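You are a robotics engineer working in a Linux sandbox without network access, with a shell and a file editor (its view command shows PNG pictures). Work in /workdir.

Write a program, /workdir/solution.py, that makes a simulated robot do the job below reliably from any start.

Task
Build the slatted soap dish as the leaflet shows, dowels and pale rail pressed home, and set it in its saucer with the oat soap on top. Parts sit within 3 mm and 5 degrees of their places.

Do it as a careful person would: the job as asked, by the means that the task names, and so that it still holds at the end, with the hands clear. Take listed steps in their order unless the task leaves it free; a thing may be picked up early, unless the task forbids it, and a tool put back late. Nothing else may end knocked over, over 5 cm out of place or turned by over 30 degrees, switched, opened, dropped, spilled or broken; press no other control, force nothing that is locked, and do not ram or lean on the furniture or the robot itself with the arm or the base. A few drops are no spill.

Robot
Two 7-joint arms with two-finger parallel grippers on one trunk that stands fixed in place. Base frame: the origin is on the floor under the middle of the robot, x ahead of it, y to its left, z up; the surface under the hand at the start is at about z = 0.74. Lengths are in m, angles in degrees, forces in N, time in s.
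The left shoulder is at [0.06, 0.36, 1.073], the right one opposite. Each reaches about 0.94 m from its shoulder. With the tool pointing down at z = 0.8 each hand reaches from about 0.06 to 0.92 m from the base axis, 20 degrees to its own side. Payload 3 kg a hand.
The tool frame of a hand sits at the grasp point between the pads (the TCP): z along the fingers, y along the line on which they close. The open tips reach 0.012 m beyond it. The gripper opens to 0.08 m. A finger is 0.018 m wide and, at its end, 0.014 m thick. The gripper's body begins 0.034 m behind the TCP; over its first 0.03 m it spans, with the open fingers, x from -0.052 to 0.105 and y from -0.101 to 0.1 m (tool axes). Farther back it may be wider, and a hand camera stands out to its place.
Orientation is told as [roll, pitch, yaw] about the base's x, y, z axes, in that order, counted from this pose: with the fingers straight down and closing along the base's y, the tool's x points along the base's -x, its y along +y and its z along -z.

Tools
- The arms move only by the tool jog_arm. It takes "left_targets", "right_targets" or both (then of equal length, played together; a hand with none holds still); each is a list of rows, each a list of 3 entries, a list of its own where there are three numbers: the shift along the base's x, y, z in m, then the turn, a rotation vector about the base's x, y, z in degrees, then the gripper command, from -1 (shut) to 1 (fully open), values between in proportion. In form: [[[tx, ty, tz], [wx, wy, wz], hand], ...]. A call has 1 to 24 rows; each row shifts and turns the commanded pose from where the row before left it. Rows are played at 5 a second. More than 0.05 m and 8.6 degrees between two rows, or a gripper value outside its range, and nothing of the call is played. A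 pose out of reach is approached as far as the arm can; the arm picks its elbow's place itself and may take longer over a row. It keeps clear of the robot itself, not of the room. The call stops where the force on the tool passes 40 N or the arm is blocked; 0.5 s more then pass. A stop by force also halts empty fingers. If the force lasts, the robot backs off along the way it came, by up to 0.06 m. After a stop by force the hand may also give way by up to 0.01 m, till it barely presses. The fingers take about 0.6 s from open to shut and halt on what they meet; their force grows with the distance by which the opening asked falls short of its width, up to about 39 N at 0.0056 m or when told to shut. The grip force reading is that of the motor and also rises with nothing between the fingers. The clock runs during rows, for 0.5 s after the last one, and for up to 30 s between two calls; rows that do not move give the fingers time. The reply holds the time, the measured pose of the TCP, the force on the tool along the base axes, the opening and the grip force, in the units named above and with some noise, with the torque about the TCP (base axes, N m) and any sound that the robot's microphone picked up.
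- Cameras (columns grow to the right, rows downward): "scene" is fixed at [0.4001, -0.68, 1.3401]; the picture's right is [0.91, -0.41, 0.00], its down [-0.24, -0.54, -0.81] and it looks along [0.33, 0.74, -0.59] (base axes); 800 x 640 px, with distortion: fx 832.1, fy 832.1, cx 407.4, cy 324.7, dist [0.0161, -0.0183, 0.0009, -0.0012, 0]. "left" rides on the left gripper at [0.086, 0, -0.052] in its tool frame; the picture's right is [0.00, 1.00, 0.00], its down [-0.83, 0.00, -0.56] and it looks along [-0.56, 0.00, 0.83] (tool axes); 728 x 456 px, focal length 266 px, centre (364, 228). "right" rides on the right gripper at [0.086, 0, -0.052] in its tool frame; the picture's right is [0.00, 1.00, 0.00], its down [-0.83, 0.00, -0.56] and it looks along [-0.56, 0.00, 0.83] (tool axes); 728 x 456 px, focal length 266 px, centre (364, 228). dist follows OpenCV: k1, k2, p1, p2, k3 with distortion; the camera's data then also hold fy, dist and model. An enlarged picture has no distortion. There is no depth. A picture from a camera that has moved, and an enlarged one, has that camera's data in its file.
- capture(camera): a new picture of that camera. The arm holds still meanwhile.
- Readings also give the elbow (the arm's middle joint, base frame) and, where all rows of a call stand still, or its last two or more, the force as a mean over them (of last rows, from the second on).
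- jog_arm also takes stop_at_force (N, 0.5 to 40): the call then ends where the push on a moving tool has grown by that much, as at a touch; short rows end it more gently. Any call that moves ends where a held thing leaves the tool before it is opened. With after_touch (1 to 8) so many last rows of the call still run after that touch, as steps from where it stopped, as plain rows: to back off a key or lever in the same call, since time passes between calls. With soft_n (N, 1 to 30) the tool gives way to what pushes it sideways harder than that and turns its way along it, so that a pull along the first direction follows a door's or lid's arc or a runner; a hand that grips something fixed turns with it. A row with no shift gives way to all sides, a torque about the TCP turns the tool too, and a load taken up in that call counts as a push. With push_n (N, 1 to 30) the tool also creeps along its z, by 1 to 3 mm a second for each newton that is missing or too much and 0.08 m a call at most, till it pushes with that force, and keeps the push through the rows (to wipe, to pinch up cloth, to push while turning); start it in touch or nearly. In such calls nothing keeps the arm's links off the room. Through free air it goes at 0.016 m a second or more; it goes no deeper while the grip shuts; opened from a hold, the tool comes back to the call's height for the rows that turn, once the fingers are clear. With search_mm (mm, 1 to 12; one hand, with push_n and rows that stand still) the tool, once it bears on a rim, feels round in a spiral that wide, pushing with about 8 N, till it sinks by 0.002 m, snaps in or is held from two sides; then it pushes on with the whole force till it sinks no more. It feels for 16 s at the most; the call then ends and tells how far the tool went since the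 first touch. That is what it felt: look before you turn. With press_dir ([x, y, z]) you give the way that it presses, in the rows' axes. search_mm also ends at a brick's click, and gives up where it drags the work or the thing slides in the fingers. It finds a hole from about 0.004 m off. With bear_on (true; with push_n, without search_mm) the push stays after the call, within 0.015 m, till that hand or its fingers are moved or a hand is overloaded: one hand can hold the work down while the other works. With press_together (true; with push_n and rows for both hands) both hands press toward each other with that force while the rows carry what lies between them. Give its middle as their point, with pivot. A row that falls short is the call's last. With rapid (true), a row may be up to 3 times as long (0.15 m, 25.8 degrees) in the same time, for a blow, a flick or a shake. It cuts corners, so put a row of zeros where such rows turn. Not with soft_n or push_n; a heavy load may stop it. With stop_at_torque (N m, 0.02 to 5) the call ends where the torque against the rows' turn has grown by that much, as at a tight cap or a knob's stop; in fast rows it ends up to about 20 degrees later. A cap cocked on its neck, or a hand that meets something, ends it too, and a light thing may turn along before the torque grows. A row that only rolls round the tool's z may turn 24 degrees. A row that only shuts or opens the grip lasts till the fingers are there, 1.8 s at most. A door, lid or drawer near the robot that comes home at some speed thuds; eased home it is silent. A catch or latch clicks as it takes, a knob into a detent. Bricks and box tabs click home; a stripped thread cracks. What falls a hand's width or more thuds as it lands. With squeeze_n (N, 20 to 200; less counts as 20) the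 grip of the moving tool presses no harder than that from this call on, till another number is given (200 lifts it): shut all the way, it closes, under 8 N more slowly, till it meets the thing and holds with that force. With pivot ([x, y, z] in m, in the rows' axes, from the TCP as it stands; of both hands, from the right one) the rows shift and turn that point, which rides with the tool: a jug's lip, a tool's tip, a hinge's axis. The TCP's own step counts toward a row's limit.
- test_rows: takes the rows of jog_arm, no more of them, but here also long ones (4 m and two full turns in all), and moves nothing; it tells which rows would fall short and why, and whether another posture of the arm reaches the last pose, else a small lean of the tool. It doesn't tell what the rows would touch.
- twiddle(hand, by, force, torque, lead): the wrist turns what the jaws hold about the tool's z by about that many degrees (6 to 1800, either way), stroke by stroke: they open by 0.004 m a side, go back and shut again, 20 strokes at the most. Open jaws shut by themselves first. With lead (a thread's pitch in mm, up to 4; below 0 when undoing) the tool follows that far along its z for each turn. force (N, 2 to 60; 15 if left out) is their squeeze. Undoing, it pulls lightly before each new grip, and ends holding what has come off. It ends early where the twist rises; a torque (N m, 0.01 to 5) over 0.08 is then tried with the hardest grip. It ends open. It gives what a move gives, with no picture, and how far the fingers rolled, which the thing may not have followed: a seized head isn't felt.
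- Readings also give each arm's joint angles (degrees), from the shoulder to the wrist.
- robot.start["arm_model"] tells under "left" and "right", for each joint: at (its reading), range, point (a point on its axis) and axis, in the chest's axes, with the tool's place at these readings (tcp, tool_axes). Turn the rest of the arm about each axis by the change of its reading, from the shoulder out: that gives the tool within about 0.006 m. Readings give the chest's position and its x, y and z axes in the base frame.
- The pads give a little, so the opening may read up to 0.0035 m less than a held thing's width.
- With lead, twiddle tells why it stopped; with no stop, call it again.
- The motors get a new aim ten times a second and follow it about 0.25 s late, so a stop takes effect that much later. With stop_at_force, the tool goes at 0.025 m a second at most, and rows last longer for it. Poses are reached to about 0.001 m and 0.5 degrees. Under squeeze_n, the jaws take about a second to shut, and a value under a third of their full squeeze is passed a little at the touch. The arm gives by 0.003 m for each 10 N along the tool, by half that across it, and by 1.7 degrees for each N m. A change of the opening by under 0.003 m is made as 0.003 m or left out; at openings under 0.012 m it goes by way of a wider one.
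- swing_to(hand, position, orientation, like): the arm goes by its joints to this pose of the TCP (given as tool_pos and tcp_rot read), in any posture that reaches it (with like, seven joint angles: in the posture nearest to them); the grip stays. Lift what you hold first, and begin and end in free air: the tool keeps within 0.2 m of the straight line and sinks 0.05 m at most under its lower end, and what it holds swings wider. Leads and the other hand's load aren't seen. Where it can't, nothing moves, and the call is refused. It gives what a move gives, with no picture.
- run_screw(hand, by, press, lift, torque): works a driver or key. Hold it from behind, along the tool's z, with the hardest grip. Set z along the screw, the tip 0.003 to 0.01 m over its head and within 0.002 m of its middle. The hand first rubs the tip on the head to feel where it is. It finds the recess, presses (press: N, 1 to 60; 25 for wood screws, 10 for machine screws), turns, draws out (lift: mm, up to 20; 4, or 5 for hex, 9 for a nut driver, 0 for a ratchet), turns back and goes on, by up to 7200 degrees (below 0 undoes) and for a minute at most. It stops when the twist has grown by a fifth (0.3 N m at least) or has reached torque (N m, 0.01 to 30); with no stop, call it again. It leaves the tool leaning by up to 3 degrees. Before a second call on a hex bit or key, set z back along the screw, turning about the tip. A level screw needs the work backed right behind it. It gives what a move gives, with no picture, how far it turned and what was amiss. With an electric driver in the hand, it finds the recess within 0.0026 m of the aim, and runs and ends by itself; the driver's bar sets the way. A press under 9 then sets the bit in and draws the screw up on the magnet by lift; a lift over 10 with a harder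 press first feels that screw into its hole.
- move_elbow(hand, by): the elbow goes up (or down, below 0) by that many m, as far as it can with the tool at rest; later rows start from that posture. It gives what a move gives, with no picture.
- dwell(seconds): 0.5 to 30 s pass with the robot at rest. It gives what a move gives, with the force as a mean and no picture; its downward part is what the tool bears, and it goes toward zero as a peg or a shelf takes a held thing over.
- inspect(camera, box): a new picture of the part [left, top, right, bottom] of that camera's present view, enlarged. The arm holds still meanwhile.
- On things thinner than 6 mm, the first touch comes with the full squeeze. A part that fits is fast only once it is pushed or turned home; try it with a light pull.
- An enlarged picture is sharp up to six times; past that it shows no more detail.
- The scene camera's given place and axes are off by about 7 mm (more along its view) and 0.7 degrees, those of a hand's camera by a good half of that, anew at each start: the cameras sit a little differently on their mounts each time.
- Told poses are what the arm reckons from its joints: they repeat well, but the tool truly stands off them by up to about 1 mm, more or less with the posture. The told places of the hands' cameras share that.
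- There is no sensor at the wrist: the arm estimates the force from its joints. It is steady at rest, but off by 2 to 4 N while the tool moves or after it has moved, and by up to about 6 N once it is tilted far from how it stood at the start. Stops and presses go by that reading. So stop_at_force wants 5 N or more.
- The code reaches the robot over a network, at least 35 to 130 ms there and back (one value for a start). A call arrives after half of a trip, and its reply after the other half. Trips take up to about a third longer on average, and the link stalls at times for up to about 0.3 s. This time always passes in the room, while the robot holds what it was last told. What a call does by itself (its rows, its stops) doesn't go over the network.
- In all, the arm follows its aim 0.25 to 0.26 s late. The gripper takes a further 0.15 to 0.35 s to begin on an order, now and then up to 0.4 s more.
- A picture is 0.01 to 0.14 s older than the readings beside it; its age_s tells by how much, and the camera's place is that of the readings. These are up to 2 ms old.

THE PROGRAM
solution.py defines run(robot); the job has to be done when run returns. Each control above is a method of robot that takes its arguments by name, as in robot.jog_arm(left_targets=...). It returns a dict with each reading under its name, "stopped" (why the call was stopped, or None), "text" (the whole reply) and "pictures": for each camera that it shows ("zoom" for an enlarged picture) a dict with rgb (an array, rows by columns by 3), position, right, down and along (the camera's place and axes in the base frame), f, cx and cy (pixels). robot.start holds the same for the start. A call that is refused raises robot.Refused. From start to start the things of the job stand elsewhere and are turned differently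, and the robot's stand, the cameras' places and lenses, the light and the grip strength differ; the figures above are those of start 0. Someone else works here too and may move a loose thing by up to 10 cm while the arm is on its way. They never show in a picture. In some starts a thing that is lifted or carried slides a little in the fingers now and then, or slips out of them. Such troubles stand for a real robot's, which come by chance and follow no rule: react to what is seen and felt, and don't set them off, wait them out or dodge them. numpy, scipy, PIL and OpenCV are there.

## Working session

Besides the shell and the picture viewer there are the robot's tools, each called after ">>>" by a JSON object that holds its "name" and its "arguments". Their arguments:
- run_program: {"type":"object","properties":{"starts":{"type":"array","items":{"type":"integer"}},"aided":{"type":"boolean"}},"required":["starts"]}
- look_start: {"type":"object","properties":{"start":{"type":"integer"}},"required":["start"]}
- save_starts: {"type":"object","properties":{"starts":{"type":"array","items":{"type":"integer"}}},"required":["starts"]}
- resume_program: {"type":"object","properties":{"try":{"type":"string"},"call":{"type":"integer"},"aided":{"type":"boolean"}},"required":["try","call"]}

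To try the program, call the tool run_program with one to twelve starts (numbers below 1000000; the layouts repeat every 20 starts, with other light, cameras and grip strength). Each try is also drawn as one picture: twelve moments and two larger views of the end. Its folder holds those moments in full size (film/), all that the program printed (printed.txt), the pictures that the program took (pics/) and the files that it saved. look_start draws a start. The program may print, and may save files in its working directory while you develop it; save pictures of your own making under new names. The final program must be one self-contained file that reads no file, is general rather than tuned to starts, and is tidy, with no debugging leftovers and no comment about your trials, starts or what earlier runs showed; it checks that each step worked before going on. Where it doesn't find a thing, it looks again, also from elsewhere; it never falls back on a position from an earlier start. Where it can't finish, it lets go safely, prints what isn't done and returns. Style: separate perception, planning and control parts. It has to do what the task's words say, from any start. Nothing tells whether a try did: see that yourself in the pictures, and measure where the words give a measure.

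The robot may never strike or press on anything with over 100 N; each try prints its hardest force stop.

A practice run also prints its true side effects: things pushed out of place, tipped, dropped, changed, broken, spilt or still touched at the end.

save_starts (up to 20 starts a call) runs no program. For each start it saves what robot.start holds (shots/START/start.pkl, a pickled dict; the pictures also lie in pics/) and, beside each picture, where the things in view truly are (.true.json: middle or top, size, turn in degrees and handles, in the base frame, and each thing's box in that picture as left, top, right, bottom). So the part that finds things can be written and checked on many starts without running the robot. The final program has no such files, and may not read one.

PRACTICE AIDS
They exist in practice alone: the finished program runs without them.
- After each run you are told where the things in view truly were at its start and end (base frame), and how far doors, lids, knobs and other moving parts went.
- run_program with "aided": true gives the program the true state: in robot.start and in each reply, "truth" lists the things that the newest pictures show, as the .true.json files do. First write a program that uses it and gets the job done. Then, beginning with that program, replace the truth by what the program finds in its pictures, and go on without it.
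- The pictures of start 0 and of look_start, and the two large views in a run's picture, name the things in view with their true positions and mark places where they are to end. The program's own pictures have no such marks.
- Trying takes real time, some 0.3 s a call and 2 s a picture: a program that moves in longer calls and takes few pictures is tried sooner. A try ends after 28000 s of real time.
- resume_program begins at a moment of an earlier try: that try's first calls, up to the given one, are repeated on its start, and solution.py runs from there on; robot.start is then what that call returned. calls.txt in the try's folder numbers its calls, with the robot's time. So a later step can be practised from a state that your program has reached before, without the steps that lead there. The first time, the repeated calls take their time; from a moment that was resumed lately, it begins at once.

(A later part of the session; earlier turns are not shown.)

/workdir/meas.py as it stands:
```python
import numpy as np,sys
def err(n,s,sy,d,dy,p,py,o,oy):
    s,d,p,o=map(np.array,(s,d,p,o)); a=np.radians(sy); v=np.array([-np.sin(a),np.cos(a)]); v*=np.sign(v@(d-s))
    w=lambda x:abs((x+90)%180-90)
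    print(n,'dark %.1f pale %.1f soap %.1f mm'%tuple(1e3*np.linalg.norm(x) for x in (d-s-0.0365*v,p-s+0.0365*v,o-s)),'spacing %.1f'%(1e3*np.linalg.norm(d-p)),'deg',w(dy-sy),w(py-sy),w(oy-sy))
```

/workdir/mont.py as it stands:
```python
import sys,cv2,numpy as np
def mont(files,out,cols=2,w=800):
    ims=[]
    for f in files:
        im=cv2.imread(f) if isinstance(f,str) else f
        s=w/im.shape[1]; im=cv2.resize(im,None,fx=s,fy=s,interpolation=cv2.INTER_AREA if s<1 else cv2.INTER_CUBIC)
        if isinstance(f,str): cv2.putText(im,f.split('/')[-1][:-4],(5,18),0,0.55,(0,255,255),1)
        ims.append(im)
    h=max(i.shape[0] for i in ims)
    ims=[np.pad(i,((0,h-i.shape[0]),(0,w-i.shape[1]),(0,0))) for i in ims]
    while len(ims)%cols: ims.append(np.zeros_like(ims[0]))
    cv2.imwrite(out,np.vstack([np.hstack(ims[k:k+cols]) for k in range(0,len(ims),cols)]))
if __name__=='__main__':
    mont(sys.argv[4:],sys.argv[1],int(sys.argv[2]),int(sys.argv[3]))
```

>>> {"name": "run_program", "arguments": {"starts": [130,131,132,133,134,135,136,137,138,139]}}

```text
start 130: the program ran to its end; ended at 553 s after 362 calls; force stops 0; side effects: none; picture: runs/051_start130/film.png
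truly, at the start (base frame, m): drip saucer middle [0.648, -0.227, 0.746], turned 9.0 degrees; dark rail middle [0.508, -0.015, 0.747], turned 35.0 degrees; oat soap middle [0.462, -0.199, 0.753], turned 160.0 degrees; slat dowel middle [0.536, 0.175, 0.783], turned 84.0 degrees; slat dowel middle [0.531, 0.135, 0.783], turned 84.0 degrees; slat dowel middle [0.575, 0.171, 0.783], turned 84.0 degrees; slat dowel middle [0.571, 0.131, 0.783], turned 84.0 degrees; slat dowel middle [0.615, 0.167, 0.783], turned 84.0 degrees; slat dowel middle [0.611, 0.127, 0.783], turned 84.0 degrees; pale rail middle [0.678, -0.059, 0.747], turned 1.0 degrees; dowel block middle [0.573, 0.151, 0.752], turned -96.0 degrees; rose lip balm middle [0.555, -0.382, 0.776], turned -125.0 degrees; honey lip balm middle [0.605, -0.382, 0.776], turned -25.0 degrees; mint lip balm middle [0.555, -0.428, 0.776], turned -75.0 degrees; honey lip balm middle [0.655, -0.382, 0.776], turned -100.0 degrees; mint lip balm middle [0.605, -0.428, 0.776], turned -150.0 degrees
truly, at the end (base frame, m): drip saucer middle [0.648, -0.227, 0.746], turned 9.0 degrees; dark rail middle [0.654, -0.264, 0.757], turned -171.0 degrees; oat soap middle [0.65, -0.227, 0.775], turned -171.0 degrees; slat dowel middle [0.639, -0.229, 0.757], turned -171.0 degrees; slat dowel middle [0.697, -0.22, 0.757], turned -171.0 degrees; slat dowel middle [0.62, -0.232, 0.757], turned -171.0 degrees; slat dowel middle [0.678, -0.223, 0.757], turned -171.0 degrees; slat dowel middle [0.6, -0.235, 0.757], turned -171.0 degrees; slat dowel middle [0.658, -0.226, 0.757], turned -171.0 degrees; pale rail middle [0.643, -0.191, 0.757], turned -171.0 degrees; mint lip balm middle [0.555, -0.428, 0.776], turned -75.0 degrees;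 rose lip balm middle [0.555, -0.382, 0.776], turned -125.0 degrees; mint lip balm middle [0.605, -0.428, 0.776], turned -150.0 degrees; honey lip balm middle [0.605, -0.382, 0.776], turned -25.0 degrees; pouring block middle [0.605, -0.405, 0.75], turned -90.0 degrees; display stand middle [0.625, -0.59, 0.766], turned -90.0 degrees
The dish is built and lies in its saucer with the soap.

start 131: the program ran to its end; ended at 532 s after 365 calls; force stops 0; side effects: none; picture: runs/051_start131/film.png
truly, at the start (base frame, m): drip saucer middle [0.719, 0.14, 0.746], turned 177.0 degrees; dark rail middle [0.54, 0.172, 0.747], turned -104.0 degrees; oat soap middle [0.747, -0.139, 0.753], turned 66.0 degrees; slat dowel middle [0.657, 0.319, 0.783], turned 73.0 degrees; slat dowel middle [0.646, 0.28, 0.783], turned 73.0 degrees; slat dowel middle [0.696, 0.307, 0.783], turned 73.0 degrees; slat dowel middle [0.684, 0.269, 0.783], turned 73.0 degrees; slat dowel middle [0.734, 0.296, 0.783], turned 73.0 degrees; slat dowel middle [0.722, 0.257, 0.783], turned 73.0 degrees; pale rail middle [0.636, -0.079, 0.747], turned -140.0 degrees; rose lip balm middle [0.605, -0.282, 0.776], turned -125.0 degrees; honey lip balm middle [0.655, -0.282, 0.776], turned -25.0 degrees; dowel block middle [0.69, 0.288, 0.752], turned -107.0 degrees; mint lip balm middle [0.605, -0.328, 0.776], turned -75.0 degrees; honey lip balm middle [0.705, -0.282, 0.776], turned -100.0 degrees; mint lip balm middle [0.655, -0.328, 0.776], turned -150.0 degrees
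truly, at the end (base frame, m): drip saucer middle [0.719, 0.14, 0.746], turned 177.0 degrees; dark rail middle [0.722, 0.178, 0.758], turned 177.0 degrees; oat soap middle [0.72, 0.14, 0.775], turned 177.0 degrees; slat dowel middle [0.71, 0.142, 0.757], turned -2.0 degrees; slat dowel middle [0.671, 0.144, 0.757], turned -3.0 degrees; slat dowel middle [0.749, 0.14, 0.757], turned -2.0 degrees; slat dowel middle [0.691, 0.143, 0.757], turned -3.0 degrees; slat dowel middle [0.768, 0.139, 0.757], turned -3.0 degrees; slat dowel middle [0.73, 0.141, 0.757], turned -3.0 degrees; pale rail middle [0.718, 0.105, 0.758], turned 177.0 degrees; mint lip balm middle [0.605, -0.328, 0.776], turned -75.0 degrees; cap board middle [0.595, -0.665, 0.746], turned -90.0 degrees; rose lip balm middle [0.605, -0.282, 0.776], turned -125.0 degrees; display stand middle [0.675, -0.49, 0.766], turned -90.0 degrees; mint lip balm middle [0.655, -0.328, 0.776], turned -150.0 degrees
The dish is built and lies in its saucer with the soap.

start 132: the program ran to its end; ended at 540 s after 371 calls; force stops 0; side effects: none; picture: runs/051_start132/film.png
truly, at the start (base frame, m): drip saucer middle [0.7, 0.025, 0.746], turned -102.0 degrees; dark rail middle [0.518, 0.16, 0.747], turned 8.0 degrees; oat soap middle [0.521, 0.004, 0.753], turned 145.0 degrees; slat dowel middle [0.65, 0.224, 0.783], turned 81.0 degrees; slat dowel middle [0.644, 0.184, 0.783], turned 81.0 degrees; slat dowel middle [0.69, 0.217, 0.783], turned 81.0 degrees; slat dowel middle [0.684, 0.178, 0.783], turned 81.0 degrees; slat dowel middle [0.729, 0.211, 0.783], turned 81.0 degrees; slat dowel middle [0.723, 0.172, 0.783], turned 81.0 degrees; pale rail middle [0.56, -0.205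, 0.747], turned -102.0 degrees; rose lip balm middle [0.605, -0.382, 0.776], turned -125.0 degrees; honey lip balm middle [0.655, -0.382, 0.776], turned -25.0 degrees; honey lip balm middle [0.705, -0.382, 0.776], turned -100.0 degrees; mint lip balm middle [0.605, -0.428, 0.776], turned -75.0 degrees; mint lip balm middle [0.655, -0.428, 0.776], turned -150.0 degrees; pouring block middle [0.655, -0.405, 0.75], turned -90.0 degrees
truly, at the end (base frame, m): drip saucer middle [0.7, 0.025, 0.746], turned -102.0 degrees; dark rail middle [0.737, 0.017, 0.758], turned -102.0 degrees; oat soap middle [0.7, 0.025, 0.775], turned 77.0 degrees; slat dowel middle [0.695, -0.004, 0.757], turned -104.0 degrees; slat dowel middle [0.691, -0.024, 0.757], turned -102.0 degrees; slat dowel middle [0.703, 0.034, 0.757], turned -103.0 degrees; slat dowel middle [0.699, 0.015, 0.757], turned -102.0 degrees; slat dowel middle [0.711, 0.072, 0.757], turned -102.0 degrees; slat dowel middle [0.707, 0.053, 0.757], turned -102.0 degrees; pale rail middle [0.665, 0.032, 0.758], turned -102.0 degrees; mint lip balm middle [0.605, -0.428, 0.776], turned -75.0 degrees; rose lip balm middle [0.605, -0.382, 0.776], turned -125.0 degrees; mint lip balm middle [0.655, -0.428, 0.776], turned -150.0 degrees; honey lip balm middle [0.655, -0.382, 0.776], turned -25.0 degrees; pouring block middle [0.655, -0.405, 0.75], turned -90.0 degrees; display stand middle [0.675, -0.59, 0.766], turned -90.0 degrees
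The dish is built and lies in its saucer with the soap.

start 133: the program ran to its end; ended at 503 s after 322 calls; force stops 0; side effects: none; picture: runs/051_start133/film.png
truly, at the start (base frame, m): drip saucer middle [0.632, -0.092, 0.746], turned -119.0 degrees; dark rail middle [0.476, -0.239, 0.747], turned -9.0 degrees; oat soap middle [0.619, -0.293, 0.753], turned -62.0 degrees; slat dowel middle [0.386, 0.023, 0.783], turned 118.0 degrees; slat dowel middle [0.405, -0.012, 0.783], turned 118.0 degrees; slat dowel middle [0.422, 0.042, 0.783], turned 118.0 degrees; slat dowel middle [0.44, 0.006, 0.783], turned 118.0 degrees; slat dowel middle [0.457, 0.06, 0.783], turned 118.0 degrees; slat dowel middle [0.476, 0.025, 0.783], turned 118.0 degrees; pale rail middle [0.445, -0.355, 0.747], turned 36.0 degrees; dowel block middle [0.431, 0.024, 0.752], turned -62.0 degrees; rose lip balm middle [0.505, -0.482, 0.776], turned -125.0 degrees; honey lip balm middle [0.555, -0.482, 0.776], turned -25.0 degrees; honey lip balm middle [0.605, -0.482, 0.776], turned -100.0 degrees; mint lip balm middle [0.505, -0.528, 0.776], turned -75.0 degrees; mint lip balm middle [0.555, -0.528, 0.776], turned -150.0 degrees
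truly, at the end (base frame, m): drip saucer middle [0.632, -0.092, 0.746], turned -119.0 degrees; dark rail middle [0.664, -0.109, 0.757], turned 61.0 degrees; oat soap middle [0.632, -0.092, 0.775], turned -119.0 degrees; slat dowel middle [0.628, -0.1, 0.757], turned 57.0 degrees; slat dowel middle [0.656, -0.049, 0.757], turned 61.0 degrees; slat dowel middle [0.618, -0.117, 0.757], turned 44.0 degrees; slat dowel middle [0.646, -0.066, 0.757], turned 61.0 degrees; slat dowel middle [0.609, -0.134, 0.757], turned -118.0 degrees; slat dowel middle [0.637, -0.083, 0.757], turned 61.0 degrees; pale rail middle [0.6, -0.074, 0.757], turned 61.0 degrees; rose lip balm middle [0.505, -0.482, 0.776], turned -125.0 degrees; mint lip balm middle [0.505, -0.528, 0.776], turned -75.0 degrees; honey lip balm middle [0.555, -0.482, 0.776], turned -25.0 degrees; mint lip balm middle [0.555, -0.528, 0.776], turned -150.0 degrees; pouring block middle [0.555, -0.505, 0.75], turned -90.0 degrees; honey lip balm middle [0.605, -0.482, 0.776], turned -100.0 degrees
The dish is built and lies in its saucer with the soap.

start 134: the program ran to its end; ended at 712 s after 419 calls; force stops 0; side effects: none; picture: runs/051_start134/film.png
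truly, at the start (base frame, m): drip saucer middle [0.631, 0.064, 0.746], turned -90.0 degrees; dark rail middle [0.528, 0.041, 0.747], turned 89.0 degrees; oat soap middle [0.607, -0.164, 0.753], turned -49.0 degrees; slat dowel middle [0.571, 0.229, 0.783], turned 108.0 degrees; slat dowel middle [0.584, 0.191, 0.783], turned 108.0 degrees; slat dowel middle [0.609, 0.241, 0.783], turned 108.0 degrees; slat dowel middle [0.622, 0.203, 0.783], turned 108.0 degrees; slat dowel middle [0.648, 0.253, 0.783], turned 108.0 degrees; slat dowel middle [0.66, 0.215, 0.783], turned 108.0 degrees; pale rail middle [0.441, 0.18, 0.747], turned 127.0 degrees; honey lip balm middle [0.605, -0.332, 0.776], turned -100.0 degrees; honey lip balm middle [0.555, -0.332, 0.776], turned -25.0 degrees; rose lip balm middle [0.605, -0.378, 0.776], turned -50.0 degrees; rose lip balm middle [0.505, -0.332, 0.776], turned -125.0 degrees; mint lip balm middle [0.555, -0.378, 0.776], turned -150.0 degrees; pouring block middle [0.555, -0.355, 0.75], turned -90.0 degrees
truly, at the end (base frame, m): drip saucer middle [0.631, 0.064, 0.746], turned -90.0 degrees; dark rail middle [0.668, 0.064, 0.757], turned -90.0 degrees; oat soap middle [0.632, 0.064, 0.775], turned -91.0 degrees; slat dowel middle [0.631, 0.073, 0.757], turned -90.0 degrees; slat dowel middle [0.631, 0.112, 0.757], turned -90.0 degrees; slat dowel middle [0.631, 0.054, 0.757], turned -90.0 degrees; slat dowel middle [0.631, 0.093, 0.757], turned -90.0 degrees; slat dowel middle [0.631, 0.015, 0.757], turned -90.0 degrees; slat dowel middle [0.631, 0.034, 0.757], turned -90.0 degrees; pale rail middle [0.595, 0.064, 0.757], turned -90.0 degrees; mint lip balm middle [0.505, -0.378, 0.776], turned -75.0 degrees; rose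 lip balm middle [0.505, -0.332, 0.776], turned -125.0 degrees; mint lip balm middle [0.555, -0.378, 0.776], turned -150.0 degrees; display stand middle [0.575, -0.54, 0.766], turned -90.0 degrees; honey lip balm middle [0.555, -0.332, 0.776], turned -25.0 degrees; rose lip balm middle [0.605, -0.378, 0.776], turned -50.0 degrees
fit dowel 2: the dowel slipped out of the left hand
fit the pale rail: the left hand stopped short: stopped in row 6 (left hand): the force on the tool changed by as much as was asked; the commanded pose now lies on the row's line, as far along as the tool got
lay the soap on the dish: the soap slipped out of the right hand
The dish is built and lies in its saucer with the soap.

start 135: the program ran to its end; ended at 565 s after 379 calls; force stops 0; side effects: none; picture: runs/051_start135/film.png
truly, at the start (base frame, m): drip saucer middle [0.693, 0.008, 0.746], turned -106.0 degrees; dark rail middle [0.522, 0.089, 0.747], turned -73.0 degrees; oat soap middle [0.499, -0.108, 0.753], turned 116.0 degrees; slat dowel middle [0.601, 0.198, 0.783], turned 74.0 degrees; slat dowel middle [0.59, 0.16, 0.783], turned 74.0 degrees; slat dowel middle [0.639, 0.188, 0.783], turned 74.0 degrees; slat dowel middle [0.629, 0.149, 0.783], turned 74.0 degrees; slat dowel middle [0.678, 0.177, 0.783], turned 74.0 degrees; slat dowel middle [0.667, 0.138, 0.783], turned 74.0 degrees; pale rail middle [0.68, -0.235, 0.747], turned 145.0 degrees; dowel block middle [0.634, 0.168, 0.752], turned -106.0 degrees; honey lip balm middle [0.655, -0.382, 0.776], turned -100.0 degrees; honey lip balm middle [0.605, -0.382, 0.776], turned -25.0 degrees; rose lip balm middle [0.555, -0.382, 0.776], turned -125.0 degrees; leaflet middle [0.91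, -0.001, 0.873], turned -89.0 degrees; rose lip balm middle [0.655, -0.428, 0.776], turned -50.0 degrees
truly, at the end (base frame, m): drip saucer middle [0.693, 0.008, 0.746], turned -106.0 degrees; dark rail middle [0.729, -0.002, 0.757], turned 73.0 degrees; oat soap middle [0.694, 0.008, 0.775], turned 73.0 degrees; slat dowel middle [0.697, 0.018, 0.757], turned -107.0 degrees; slat dowel middle [0.708, 0.056, 0.757], turned -107.0 degrees; slat dowel middle [0.685, -0.019, 0.757], turned -107.0 degrees; slat dowel middle [0.703, 0.037, 0.757], turned -107.0 degrees; slat dowel middle [0.68, -0.038, 0.757], turned -107.0 degrees; slat dowel middle [0.691, 0.0, 0.757], turned -107.0 degrees; pale rail middle [0.659, 0.02, 0.757], turned -107.0 degrees; mint lip balm middle [0.555, -0.428, 0.776], turned -75.0 degrees; rose lip balm middle [0.555, -0.382, 0.776], turned -125.0 degrees; mint lip balm middle [0.605, -0.428, 0.776], turned -150.0 degrees; honey lip balm middle [0.605, -0.382, 0.776], turned -25.0 degrees; pouring block middle [0.605, -0.405, 0.75], turned -90.0 degrees; display stand middle [0.625, -0.59, 0.766], turned -90.0 degrees
The dish is built and lies in its saucer with the soap.

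start 136: the program ran to its end; ended at 676 s after 415 calls; force stops 0; side effects: none; picture: runs/051_start136/film.png
truly, at the start (base frame, m): drip saucer middle [0.559, -0.033, 0.746], turned 161.0 degrees; dark rail middle [0.613, -0.198, 0.747], turned 162.0 degrees; oat soap middle [0.65, -0.3, 0.753], turned 70.0 degrees; slat dowel middle [0.585, 0.134, 0.783], turned 117.0 degrees; slat dowel middle [0.603, 0.098, 0.783], turned 117.0 degrees; slat dowel middle [0.621, 0.152, 0.783], turned 117.0 degrees; slat dowel middle [0.639, 0.116, 0.783], turned 117.0 degrees; slat dowel middle [0.656, 0.17, 0.783], turned 117.0 degrees; slat dowel middle [0.674, 0.134, 0.783], turned 117.0 degrees; pale rail middle [0.461, -0.234, 0.747], turned 107.0 degrees; rose lip balm middle [0.555, -0.432, 0.776], turned -125.0 degrees; dowel block middle [0.63, 0.134, 0.752], turned -63.0 degrees; honey lip balm middle [0.605, -0.432, 0.776], turned -25.0 degrees; honey lip balm middle [0.655, -0.432, 0.776], turned -100.0 degrees; mint lip balm middle [0.555, -0.478, 0.776], turned -75.0 degrees; mint lip balm middle [0.605, -0.478, 0.776], turned -150.0 degrees
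truly, at the end (base frame, m): drip saucer middle [0.559, -0.033, 0.746], turned 161.0 degrees; dark rail middle [0.571, 0.001, 0.758], turned 161.0 degrees; oat soap middle [0.558, -0.033, 0.775], turned 162.0 degrees; slat dowel middle [0.532, -0.024, 0.757], turned -20.0 degrees; slat dowel middle [0.513, -0.018, 0.757], turned -19.0 degrees; slat dowel middle [0.569, -0.036, 0.757], turned -19.0 degrees; slat dowel middle [0.55, -0.03, 0.757], turned -19.0 degrees; slat dowel middle [0.606, -0.049, 0.757], turned -19.0 degrees; slat dowel middle [0.587, -0.043, 0.757], turned -18.0 degrees; pale rail middle [0.548, -0.068, 0.758], turned -19.0 degrees; mint lip balm middle [0.555, -0.478, 0.776], turned -75.0 degrees; rose lip balm middle [0.555, -0.432, 0.776], turned -125.0 degrees; mint lip balm middle [0.605, -0.478, 0.776], turned -150.0 degrees; honey lip balm middle [0.605, -0.432, 0.776], turned -25.0 degrees; pouring block middle [0.605, -0.455, 0.75], turned -90.0 degrees; rose lip balm middle [0.655, -0.478, 0.776], turned -50.0 degrees
fit the pale rail: the pale rail slipped out of the right hand
fit the pale rail: the pale rail slipped out of the right hand
The dish is built and lies in its saucer with the soap.

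start 137: the program ran to its end; ended at 565 s after 349 calls; force stops 0; side effects: none; picture: runs/051_start137/film.png
truly, at the start (base frame, m): drip saucer middle [0.596, -0.099, 0.746], turned -92.0 degrees; dark rail middle [0.415, 0.064, 0.747], turned 8.0 degrees; oat soap middle [0.659, -0.281, 0.753], turned -96.0 degrees; slat dowel middle [0.537, 0.111, 0.783], turned 94.0 degrees; slat dowel middle [0.54, 0.071, 0.783], turned 94.0 degrees; slat dowel middle [0.577, 0.114, 0.783], turned 94.0 degrees; slat dowel middle [0.58, 0.074, 0.783], turned 94.0 degrees; slat dowel middle [0.617, 0.117, 0.783], turned 94.0 degrees; slat dowel middle [0.62, 0.077, 0.783], turned 94.0 degrees; pale rail middle [0.463, -0.161, 0.747], turned -86.0 degrees; dowel block middle [0.579, 0.094, 0.752], turned -86.0 degrees; honey lip balm middle [0.555, -0.482, 0.776], turned -25.0 degrees; rose lip balm middle [0.505, -0.482, 0.776], turned -125.0 degrees; honey lip balm middle [0.605, -0.482, 0.776], turned -100.0 degrees; mint lip balm middle [0.555, -0.528, 0.776], turned -150.0 degrees; mint lip balm middle [0.505, -0.528, 0.776], turned -75.0 degrees
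truly, at the end (base frame, m): drip saucer middle [0.596, -0.099, 0.746], turned -92.0 degrees; dark rail middle [0.633, -0.1, 0.757], turned -92.0 degrees; oat soap middle [0.596, -0.099, 0.775], turned -92.0 degrees; slat dowel middle [0.598, -0.069, 0.757], turned 90.0 degrees; slat dowel middle [0.598, -0.05, 0.757], turned -92.0 degrees; slat dowel middle [0.596, -0.108, 0.757], turned -93.0 degrees; slat dowel middle [0.597, -0.089, 0.757], turned -92.0 degrees; slat dowel middle [0.595, -0.147, 0.757], turned -92.0 degrees; slat dowel middle [0.595, -0.128, 0.757], turned -92.0 degrees; pale rail middle [0.56, -0.097, 0.757], turned 88.0 degrees; rose lip balm middle [0.505, -0.482, 0.776], turned -125.0 degrees; mint lip balm middle [0.505, -0.528, 0.776], turned -75.0 degrees; honey lip balm middle [0.555, -0.482, 0.776], turned -25.0 degrees; mint lip balm middle [0.555, -0.528, 0.776], turned -150.0 degrees; pouring block middle [0.555, -0.505, 0.75], turned -90.0 degrees; honey lip balm middle [0.605, -0.482, 0.776], turned -100.0 degrees
fit the pale rail: the pale rail is not where it was
The dish is built and lies in its saucer with the soap.

start 138: the program ran to its end; ended at 538 s after 359 calls; force stops 0; side effects: none; picture: runs/051_start138/film.png
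truly, at the start (base frame, m): drip saucer middle [0.671, -0.087, 0.746], turned -166.0 degrees; dark rail middle [0.513, -0.02, 0.747], turned -114.0 degrees; oat soap middle [0.606, -0.39, 0.753], turned 61.0 degrees; slat dowel middle [0.593, 0.118, 0.783], turned 90.0 degrees; slat dowel middle [0.593, 0.078, 0.783], turned 90.0 degrees; slat dowel middle [0.633, 0.118, 0.783], turned 90.0 degrees; slat dowel middle [0.633, 0.078, 0.783], turned 90.0 degrees; slat dowel middle [0.673, 0.118, 0.783], turned 90.0 degrees; slat dowel middle [0.673, 0.078, 0.783], turned 90.0 degrees; pale rail middle [0.707, -0.272, 0.747], turned 6.0 degrees; rose lip balm middle [0.555, -0.482, 0.776], turned -125.0 degrees; honey lip balm middle [0.605, -0.482, 0.776], turned -25.0 degrees; dowel block middle [0.633, 0.098, 0.752], turned -90.0 degrees; honey lip balm middle [0.655, -0.482, 0.776], turned -100.0 degrees; mint lip balm middle [0.555, -0.528, 0.776], turned -75.0 degrees; mint lip balm middle [0.605, -0.528, 0.776], turned -150.0 degrees
truly, at the end (base frame, m): drip saucer middle [0.671, -0.087, 0.746], turned -166.0 degrees; dark rail middle [0.68, -0.122, 0.758], turned 14.0 degrees; oat soap middle [0.672, -0.087, 0.775], turned 13.0 degrees; slat dowel middle [0.681, -0.084, 0.757], turned -166.0 degrees; slat dowel middle [0.718, -0.075, 0.757], turned -166.0 degrees; slat dowel middle [0.662, -0.089, 0.757], turned -166.0 degrees; slat dowel middle [0.7, -0.08, 0.757], turned -166.0 degrees; slat dowel middle [0.624, -0.099, 0.757], turned -166.0 degrees; slat dowel middle [0.643, -0.094, 0.757], turned -166.0 degrees; pale rail middle [0.662, -0.051, 0.758], turned -166.0 degrees; rose lip balm middle [0.555, -0.482, 0.776], turned -125.0 degrees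; mint lip balm middle [0.555, -0.528, 0.776], turned -75.0 degrees; honey lip balm middle [0.605, -0.482, 0.776], turned -25.0 degrees; mint lip balm middle [0.605, -0.528, 0.776], turned -150.0 degrees; pouring block middle [0.605, -0.505, 0.75], turned -90.0 degrees; honey lip balm middle [0.655, -0.482, 0.776], turned -100.0 degrees
The dish is built and lies in its saucer with the soap.

start 139: the program ran to its end; ended at 592 s after 353 calls; force stops 0; side effects: none; picture: runs/051_start139/film.png
truly, at the start (base frame, m): drip saucer middle [0.696, 0.026, 0.746], turned 109.0 degrees; dark rail middle [0.508, 0.138, 0.747], turned -99.0 degrees; oat soap middle [0.585, -0.126, 0.753], turned 150.0 degrees; slat dowel middle [0.604, 0.215, 0.783], turned 94.0 degrees; slat dowel middle [0.606, 0.175, 0.783], turned 94.0 degrees; slat dowel middle [0.644, 0.217, 0.783], turned 94.0 degrees; slat dowel middle [0.646, 0.177, 0.783], turned 94.0 degrees; slat dowel middle [0.684, 0.22, 0.783], turned 94.0 degrees; slat dowel middle [0.686, 0.18, 0.783], turned 94.0 degrees; pale rail middle [0.702, -0.231, 0.747], turned 17.0 degrees; rose lip balm middle [0.605, -0.382, 0.776], turned -125.0 degrees; honey lip balm middle [0.655, -0.382, 0.776], turned -25.0 degrees; mint lip balm middle [0.605, -0.428, 0.776], turned -75.0 degrees; honey lip balm middle [0.705, -0.382, 0.776], turned -100.0 degrees; mint lip balm middle [0.655, -0.428, 0.776], turned -150.0 degrees; pouring block middle [0.655, -0.405, 0.75], turned -90.0 degrees
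truly, at the end (base frame, m): drip saucer middle [0.696, 0.026, 0.746], turned 109.0 degrees; dark rail middle [0.73, 0.037, 0.757], turned 110.0 degrees; oat soap middle [0.695, 0.025, 0.775], turned 110.0 degrees; slat dowel middle [0.686, 0.052, 0.757], turned -70.0 degrees; slat dowel middle [0.68, 0.07, 0.757], turned -70.0 degrees; slat dowel middle [0.699, 0.015, 0.757], turned -70.0 degrees; slat dowel middle [0.693, 0.034, 0.757], turned -70.0 degrees; slat dowel middle [0.712, -0.022, 0.757], turned -70.0 degrees; slat dowel middle [0.706, -0.003, 0.757], turned -70.0 degrees; pale rail middle [0.661, 0.012, 0.757], turned -70.0 degrees; mint lip balm middle [0.605, -0.428, 0.776], turned -75.0 degrees; rose lip balm middle [0.605, -0.382, 0.776], turned -125.0 degrees; mint lip balm middle [0.655, -0.428, 0.776], turned -150.0 degrees; honey lip balm middle [0.655, -0.382, 0.776], turned -25.0 degrees; pouring block middle [0.655, -0.405, 0.75], turned -90.0 degrees; display stand middle [0.675, -0.59, 0.766], turned -90.0 degrees
lay the soap on the dish: the soap is not where it was
The dish is built and lies in its saucer with the soap.
```

```bash
cd /workdir && cat > m51.py <<'EOF'
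from meas import err
err(130,(0.648,-0.227),9,(0.654,-0.264),-171,(0.643,-0.191),-171,(0.65,-0.227),-171)
err(131,(0.719,0.14),177,(0.722,0.178),177,(0.718,0.105),177,(0.72,0.14),177)
err(132,(0.7,0.025),-102,(0.737,0.017),-102,(0.665,0.032),-102,(0.7,0.025),77)
err(133,(0.632,-0.092),-119,(0.664,-0.109),61,(0.6,-0.074),61,(0.632,-0.092),-119)
err(134,(0.631,0.064),-90,(0.668,0.064),-90,(0.595,0.064),-90,(0.632,0.064),-91)
err(135,(0.693,0.008),-106,(0.729,-0.002),73,(0.659,0.02),-107,(0.694,0.008),73)
err(136,(0.559,-0.033),161,(0.571,0.001),161,(0.548,-0.068),-19,(0.558,-0.033),162)
err(137,(0.596,-0.099),-92,(0.633,-0.1),-92,(0.56,-0.097),88,(0.596,-0.099),-92)
err(138,(0.671,-0.087),-166,(0.68,-0.122),14,(0.662,-0.051),-166,(0.672,-0.087),13)
err(139,(0.696,0.026),109,(0.73,0.037),110,(0.661,0.012),-70,(0.695,0.025),110)
EOF
python3 m51.py; ls runs/051_start134/film; ls runs/051_start134/pics/*.png | xargs -n1 basename | tr '\n' ' '; grep -v jog_arm runs/051_start134/calls.txt | awk '$1>220 && $1<320' | tr '\n' ';'; cat runs/051_start134/printed.txt | cut -c1-120
```

```text
130 dark 1.0 pale 0.7 soap 2.0 mm spacing 73.8 deg 0 0 0
131 dark 1.9 pale 1.7 soap 1.0 mm spacing 73.1 deg 0 0 0
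132 dark 1.4 pale 0.9 soap 0.0 mm spacing 73.5 deg 0 0 1
133 dark 0.7 pale 0.3 soap 0.0 mm spacing 72.9 deg 0 0 0
134 dark 0.5 pale 0.5 soap 1.0 mm spacing 73.0 deg 0 0 1
135 dark 0.9 pale 2.2 soap 1.0 mm spacing 73.4 deg 1 1 1
136 dark 0.5 pale 1.0 soap 1.0 mm spacing 72.7 deg 0 0 1
137 dark 0.6 pale 0.9 soap 0.0 mm spacing 73.1 deg 0 0 0
138 dark 0.4 pale 0.6 soap 1.0 mm spacing 73.2 deg 0 0 1
139 dark 1.0 pale 2.2 soap 1.4 mm spacing 73.4 deg 1 1 1
00_0s.png
01_32s.png
02_71s.png
03_113s.png
04_141s.png
05_183s.png
06_227s.png
07_281s.png
08_349s.png
09_487s.png
10_602s.png
11_712s.png
000_left.png 000_right.png 000_scene.png 005_left.png 008_left.png 011_left.png 013_left.png 019_right.png 021_right.png 024_right.png 026_right.png 029_right.png 031_right.png 034_right.png 041_left.png 044_left.png 046_left.png 050_left.png 059_zoom.png 061_zoom.png 083_left.png 095_right.png 097_right.png 099_right.png 103_right.png 110_left.png 118_zoom.png 120_zoom.png 141_left.png 149_zoom.png 151_zoom.png 176_left.png 184_zoom.png 186_zoom.png 207_left.png 214_zoom.png 216_zoom.png 239_left.png 246_zoom.png 248_zoom.png 269_left.png 273_left.png 279_left.png 282_left.png 284_left.png 286_left.png 294_right.png 301_right.png 303_right.png 324_left.png 327_left.png 335_left.png 340_right.png 349_right.png 365_left.png 373_left.png 375_left.png 396_left.png 404_right.png 415_right.png 417_right.png 420_right.png 423_right.png 430_left.png 438_right.png 446_right.png 448_right.png 462_left.png 234 371.7 s capture;238 379.5 s capture;244 389.4 s capture;246 392.1 s capture;248 396.9 s capture;250 400.8 s capture;257 425.7 s capture;263 435.2 s capture;265 437.5 s capture;285 465.7 s capture;288 471.8 s capture;292 477.7 s move_elbow;296 486.0 s capture;300 492.8 s capture;309 512.2 s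 capture;fit dowel 2: the dowel slipped out of the left hand
fit the pale rail: the left hand stopped short: stopped in row 6 (left hand): the force on the tool changed by as much a
lay the soap on the dish: the soap slipped out of the right hand
The dish is built and lies in its saucer with the soap.
```

```bash
cd /workdir && sed -n 236,243p runs/051_start134/calls.txt | tr '\n' ';'; python3 -c "
import cv2,glob
from mont import mont
mont([cv2.imread(f'runs/051_start134/pics/{n}_left.png') for n in ('273','279','282','284')],'v/a.png',2,640)
mont([cv2.imread(sorted(glob.glob(f'runs/051_start{n}/pics/*t.png'))[-1])[40:330,170:560] for n in range(130,140)],'v/b.png',5,290)"
```

```text
236 376.6 s jog_arm;237 379.4 s jog_arm;238 379.5 s capture;239 380.6 s jog_arm;240 382.9 s jog_arm;241 384.1 s jog_arm;242 385.6 s jog_arm;243 389.3 s jog_arm;
```

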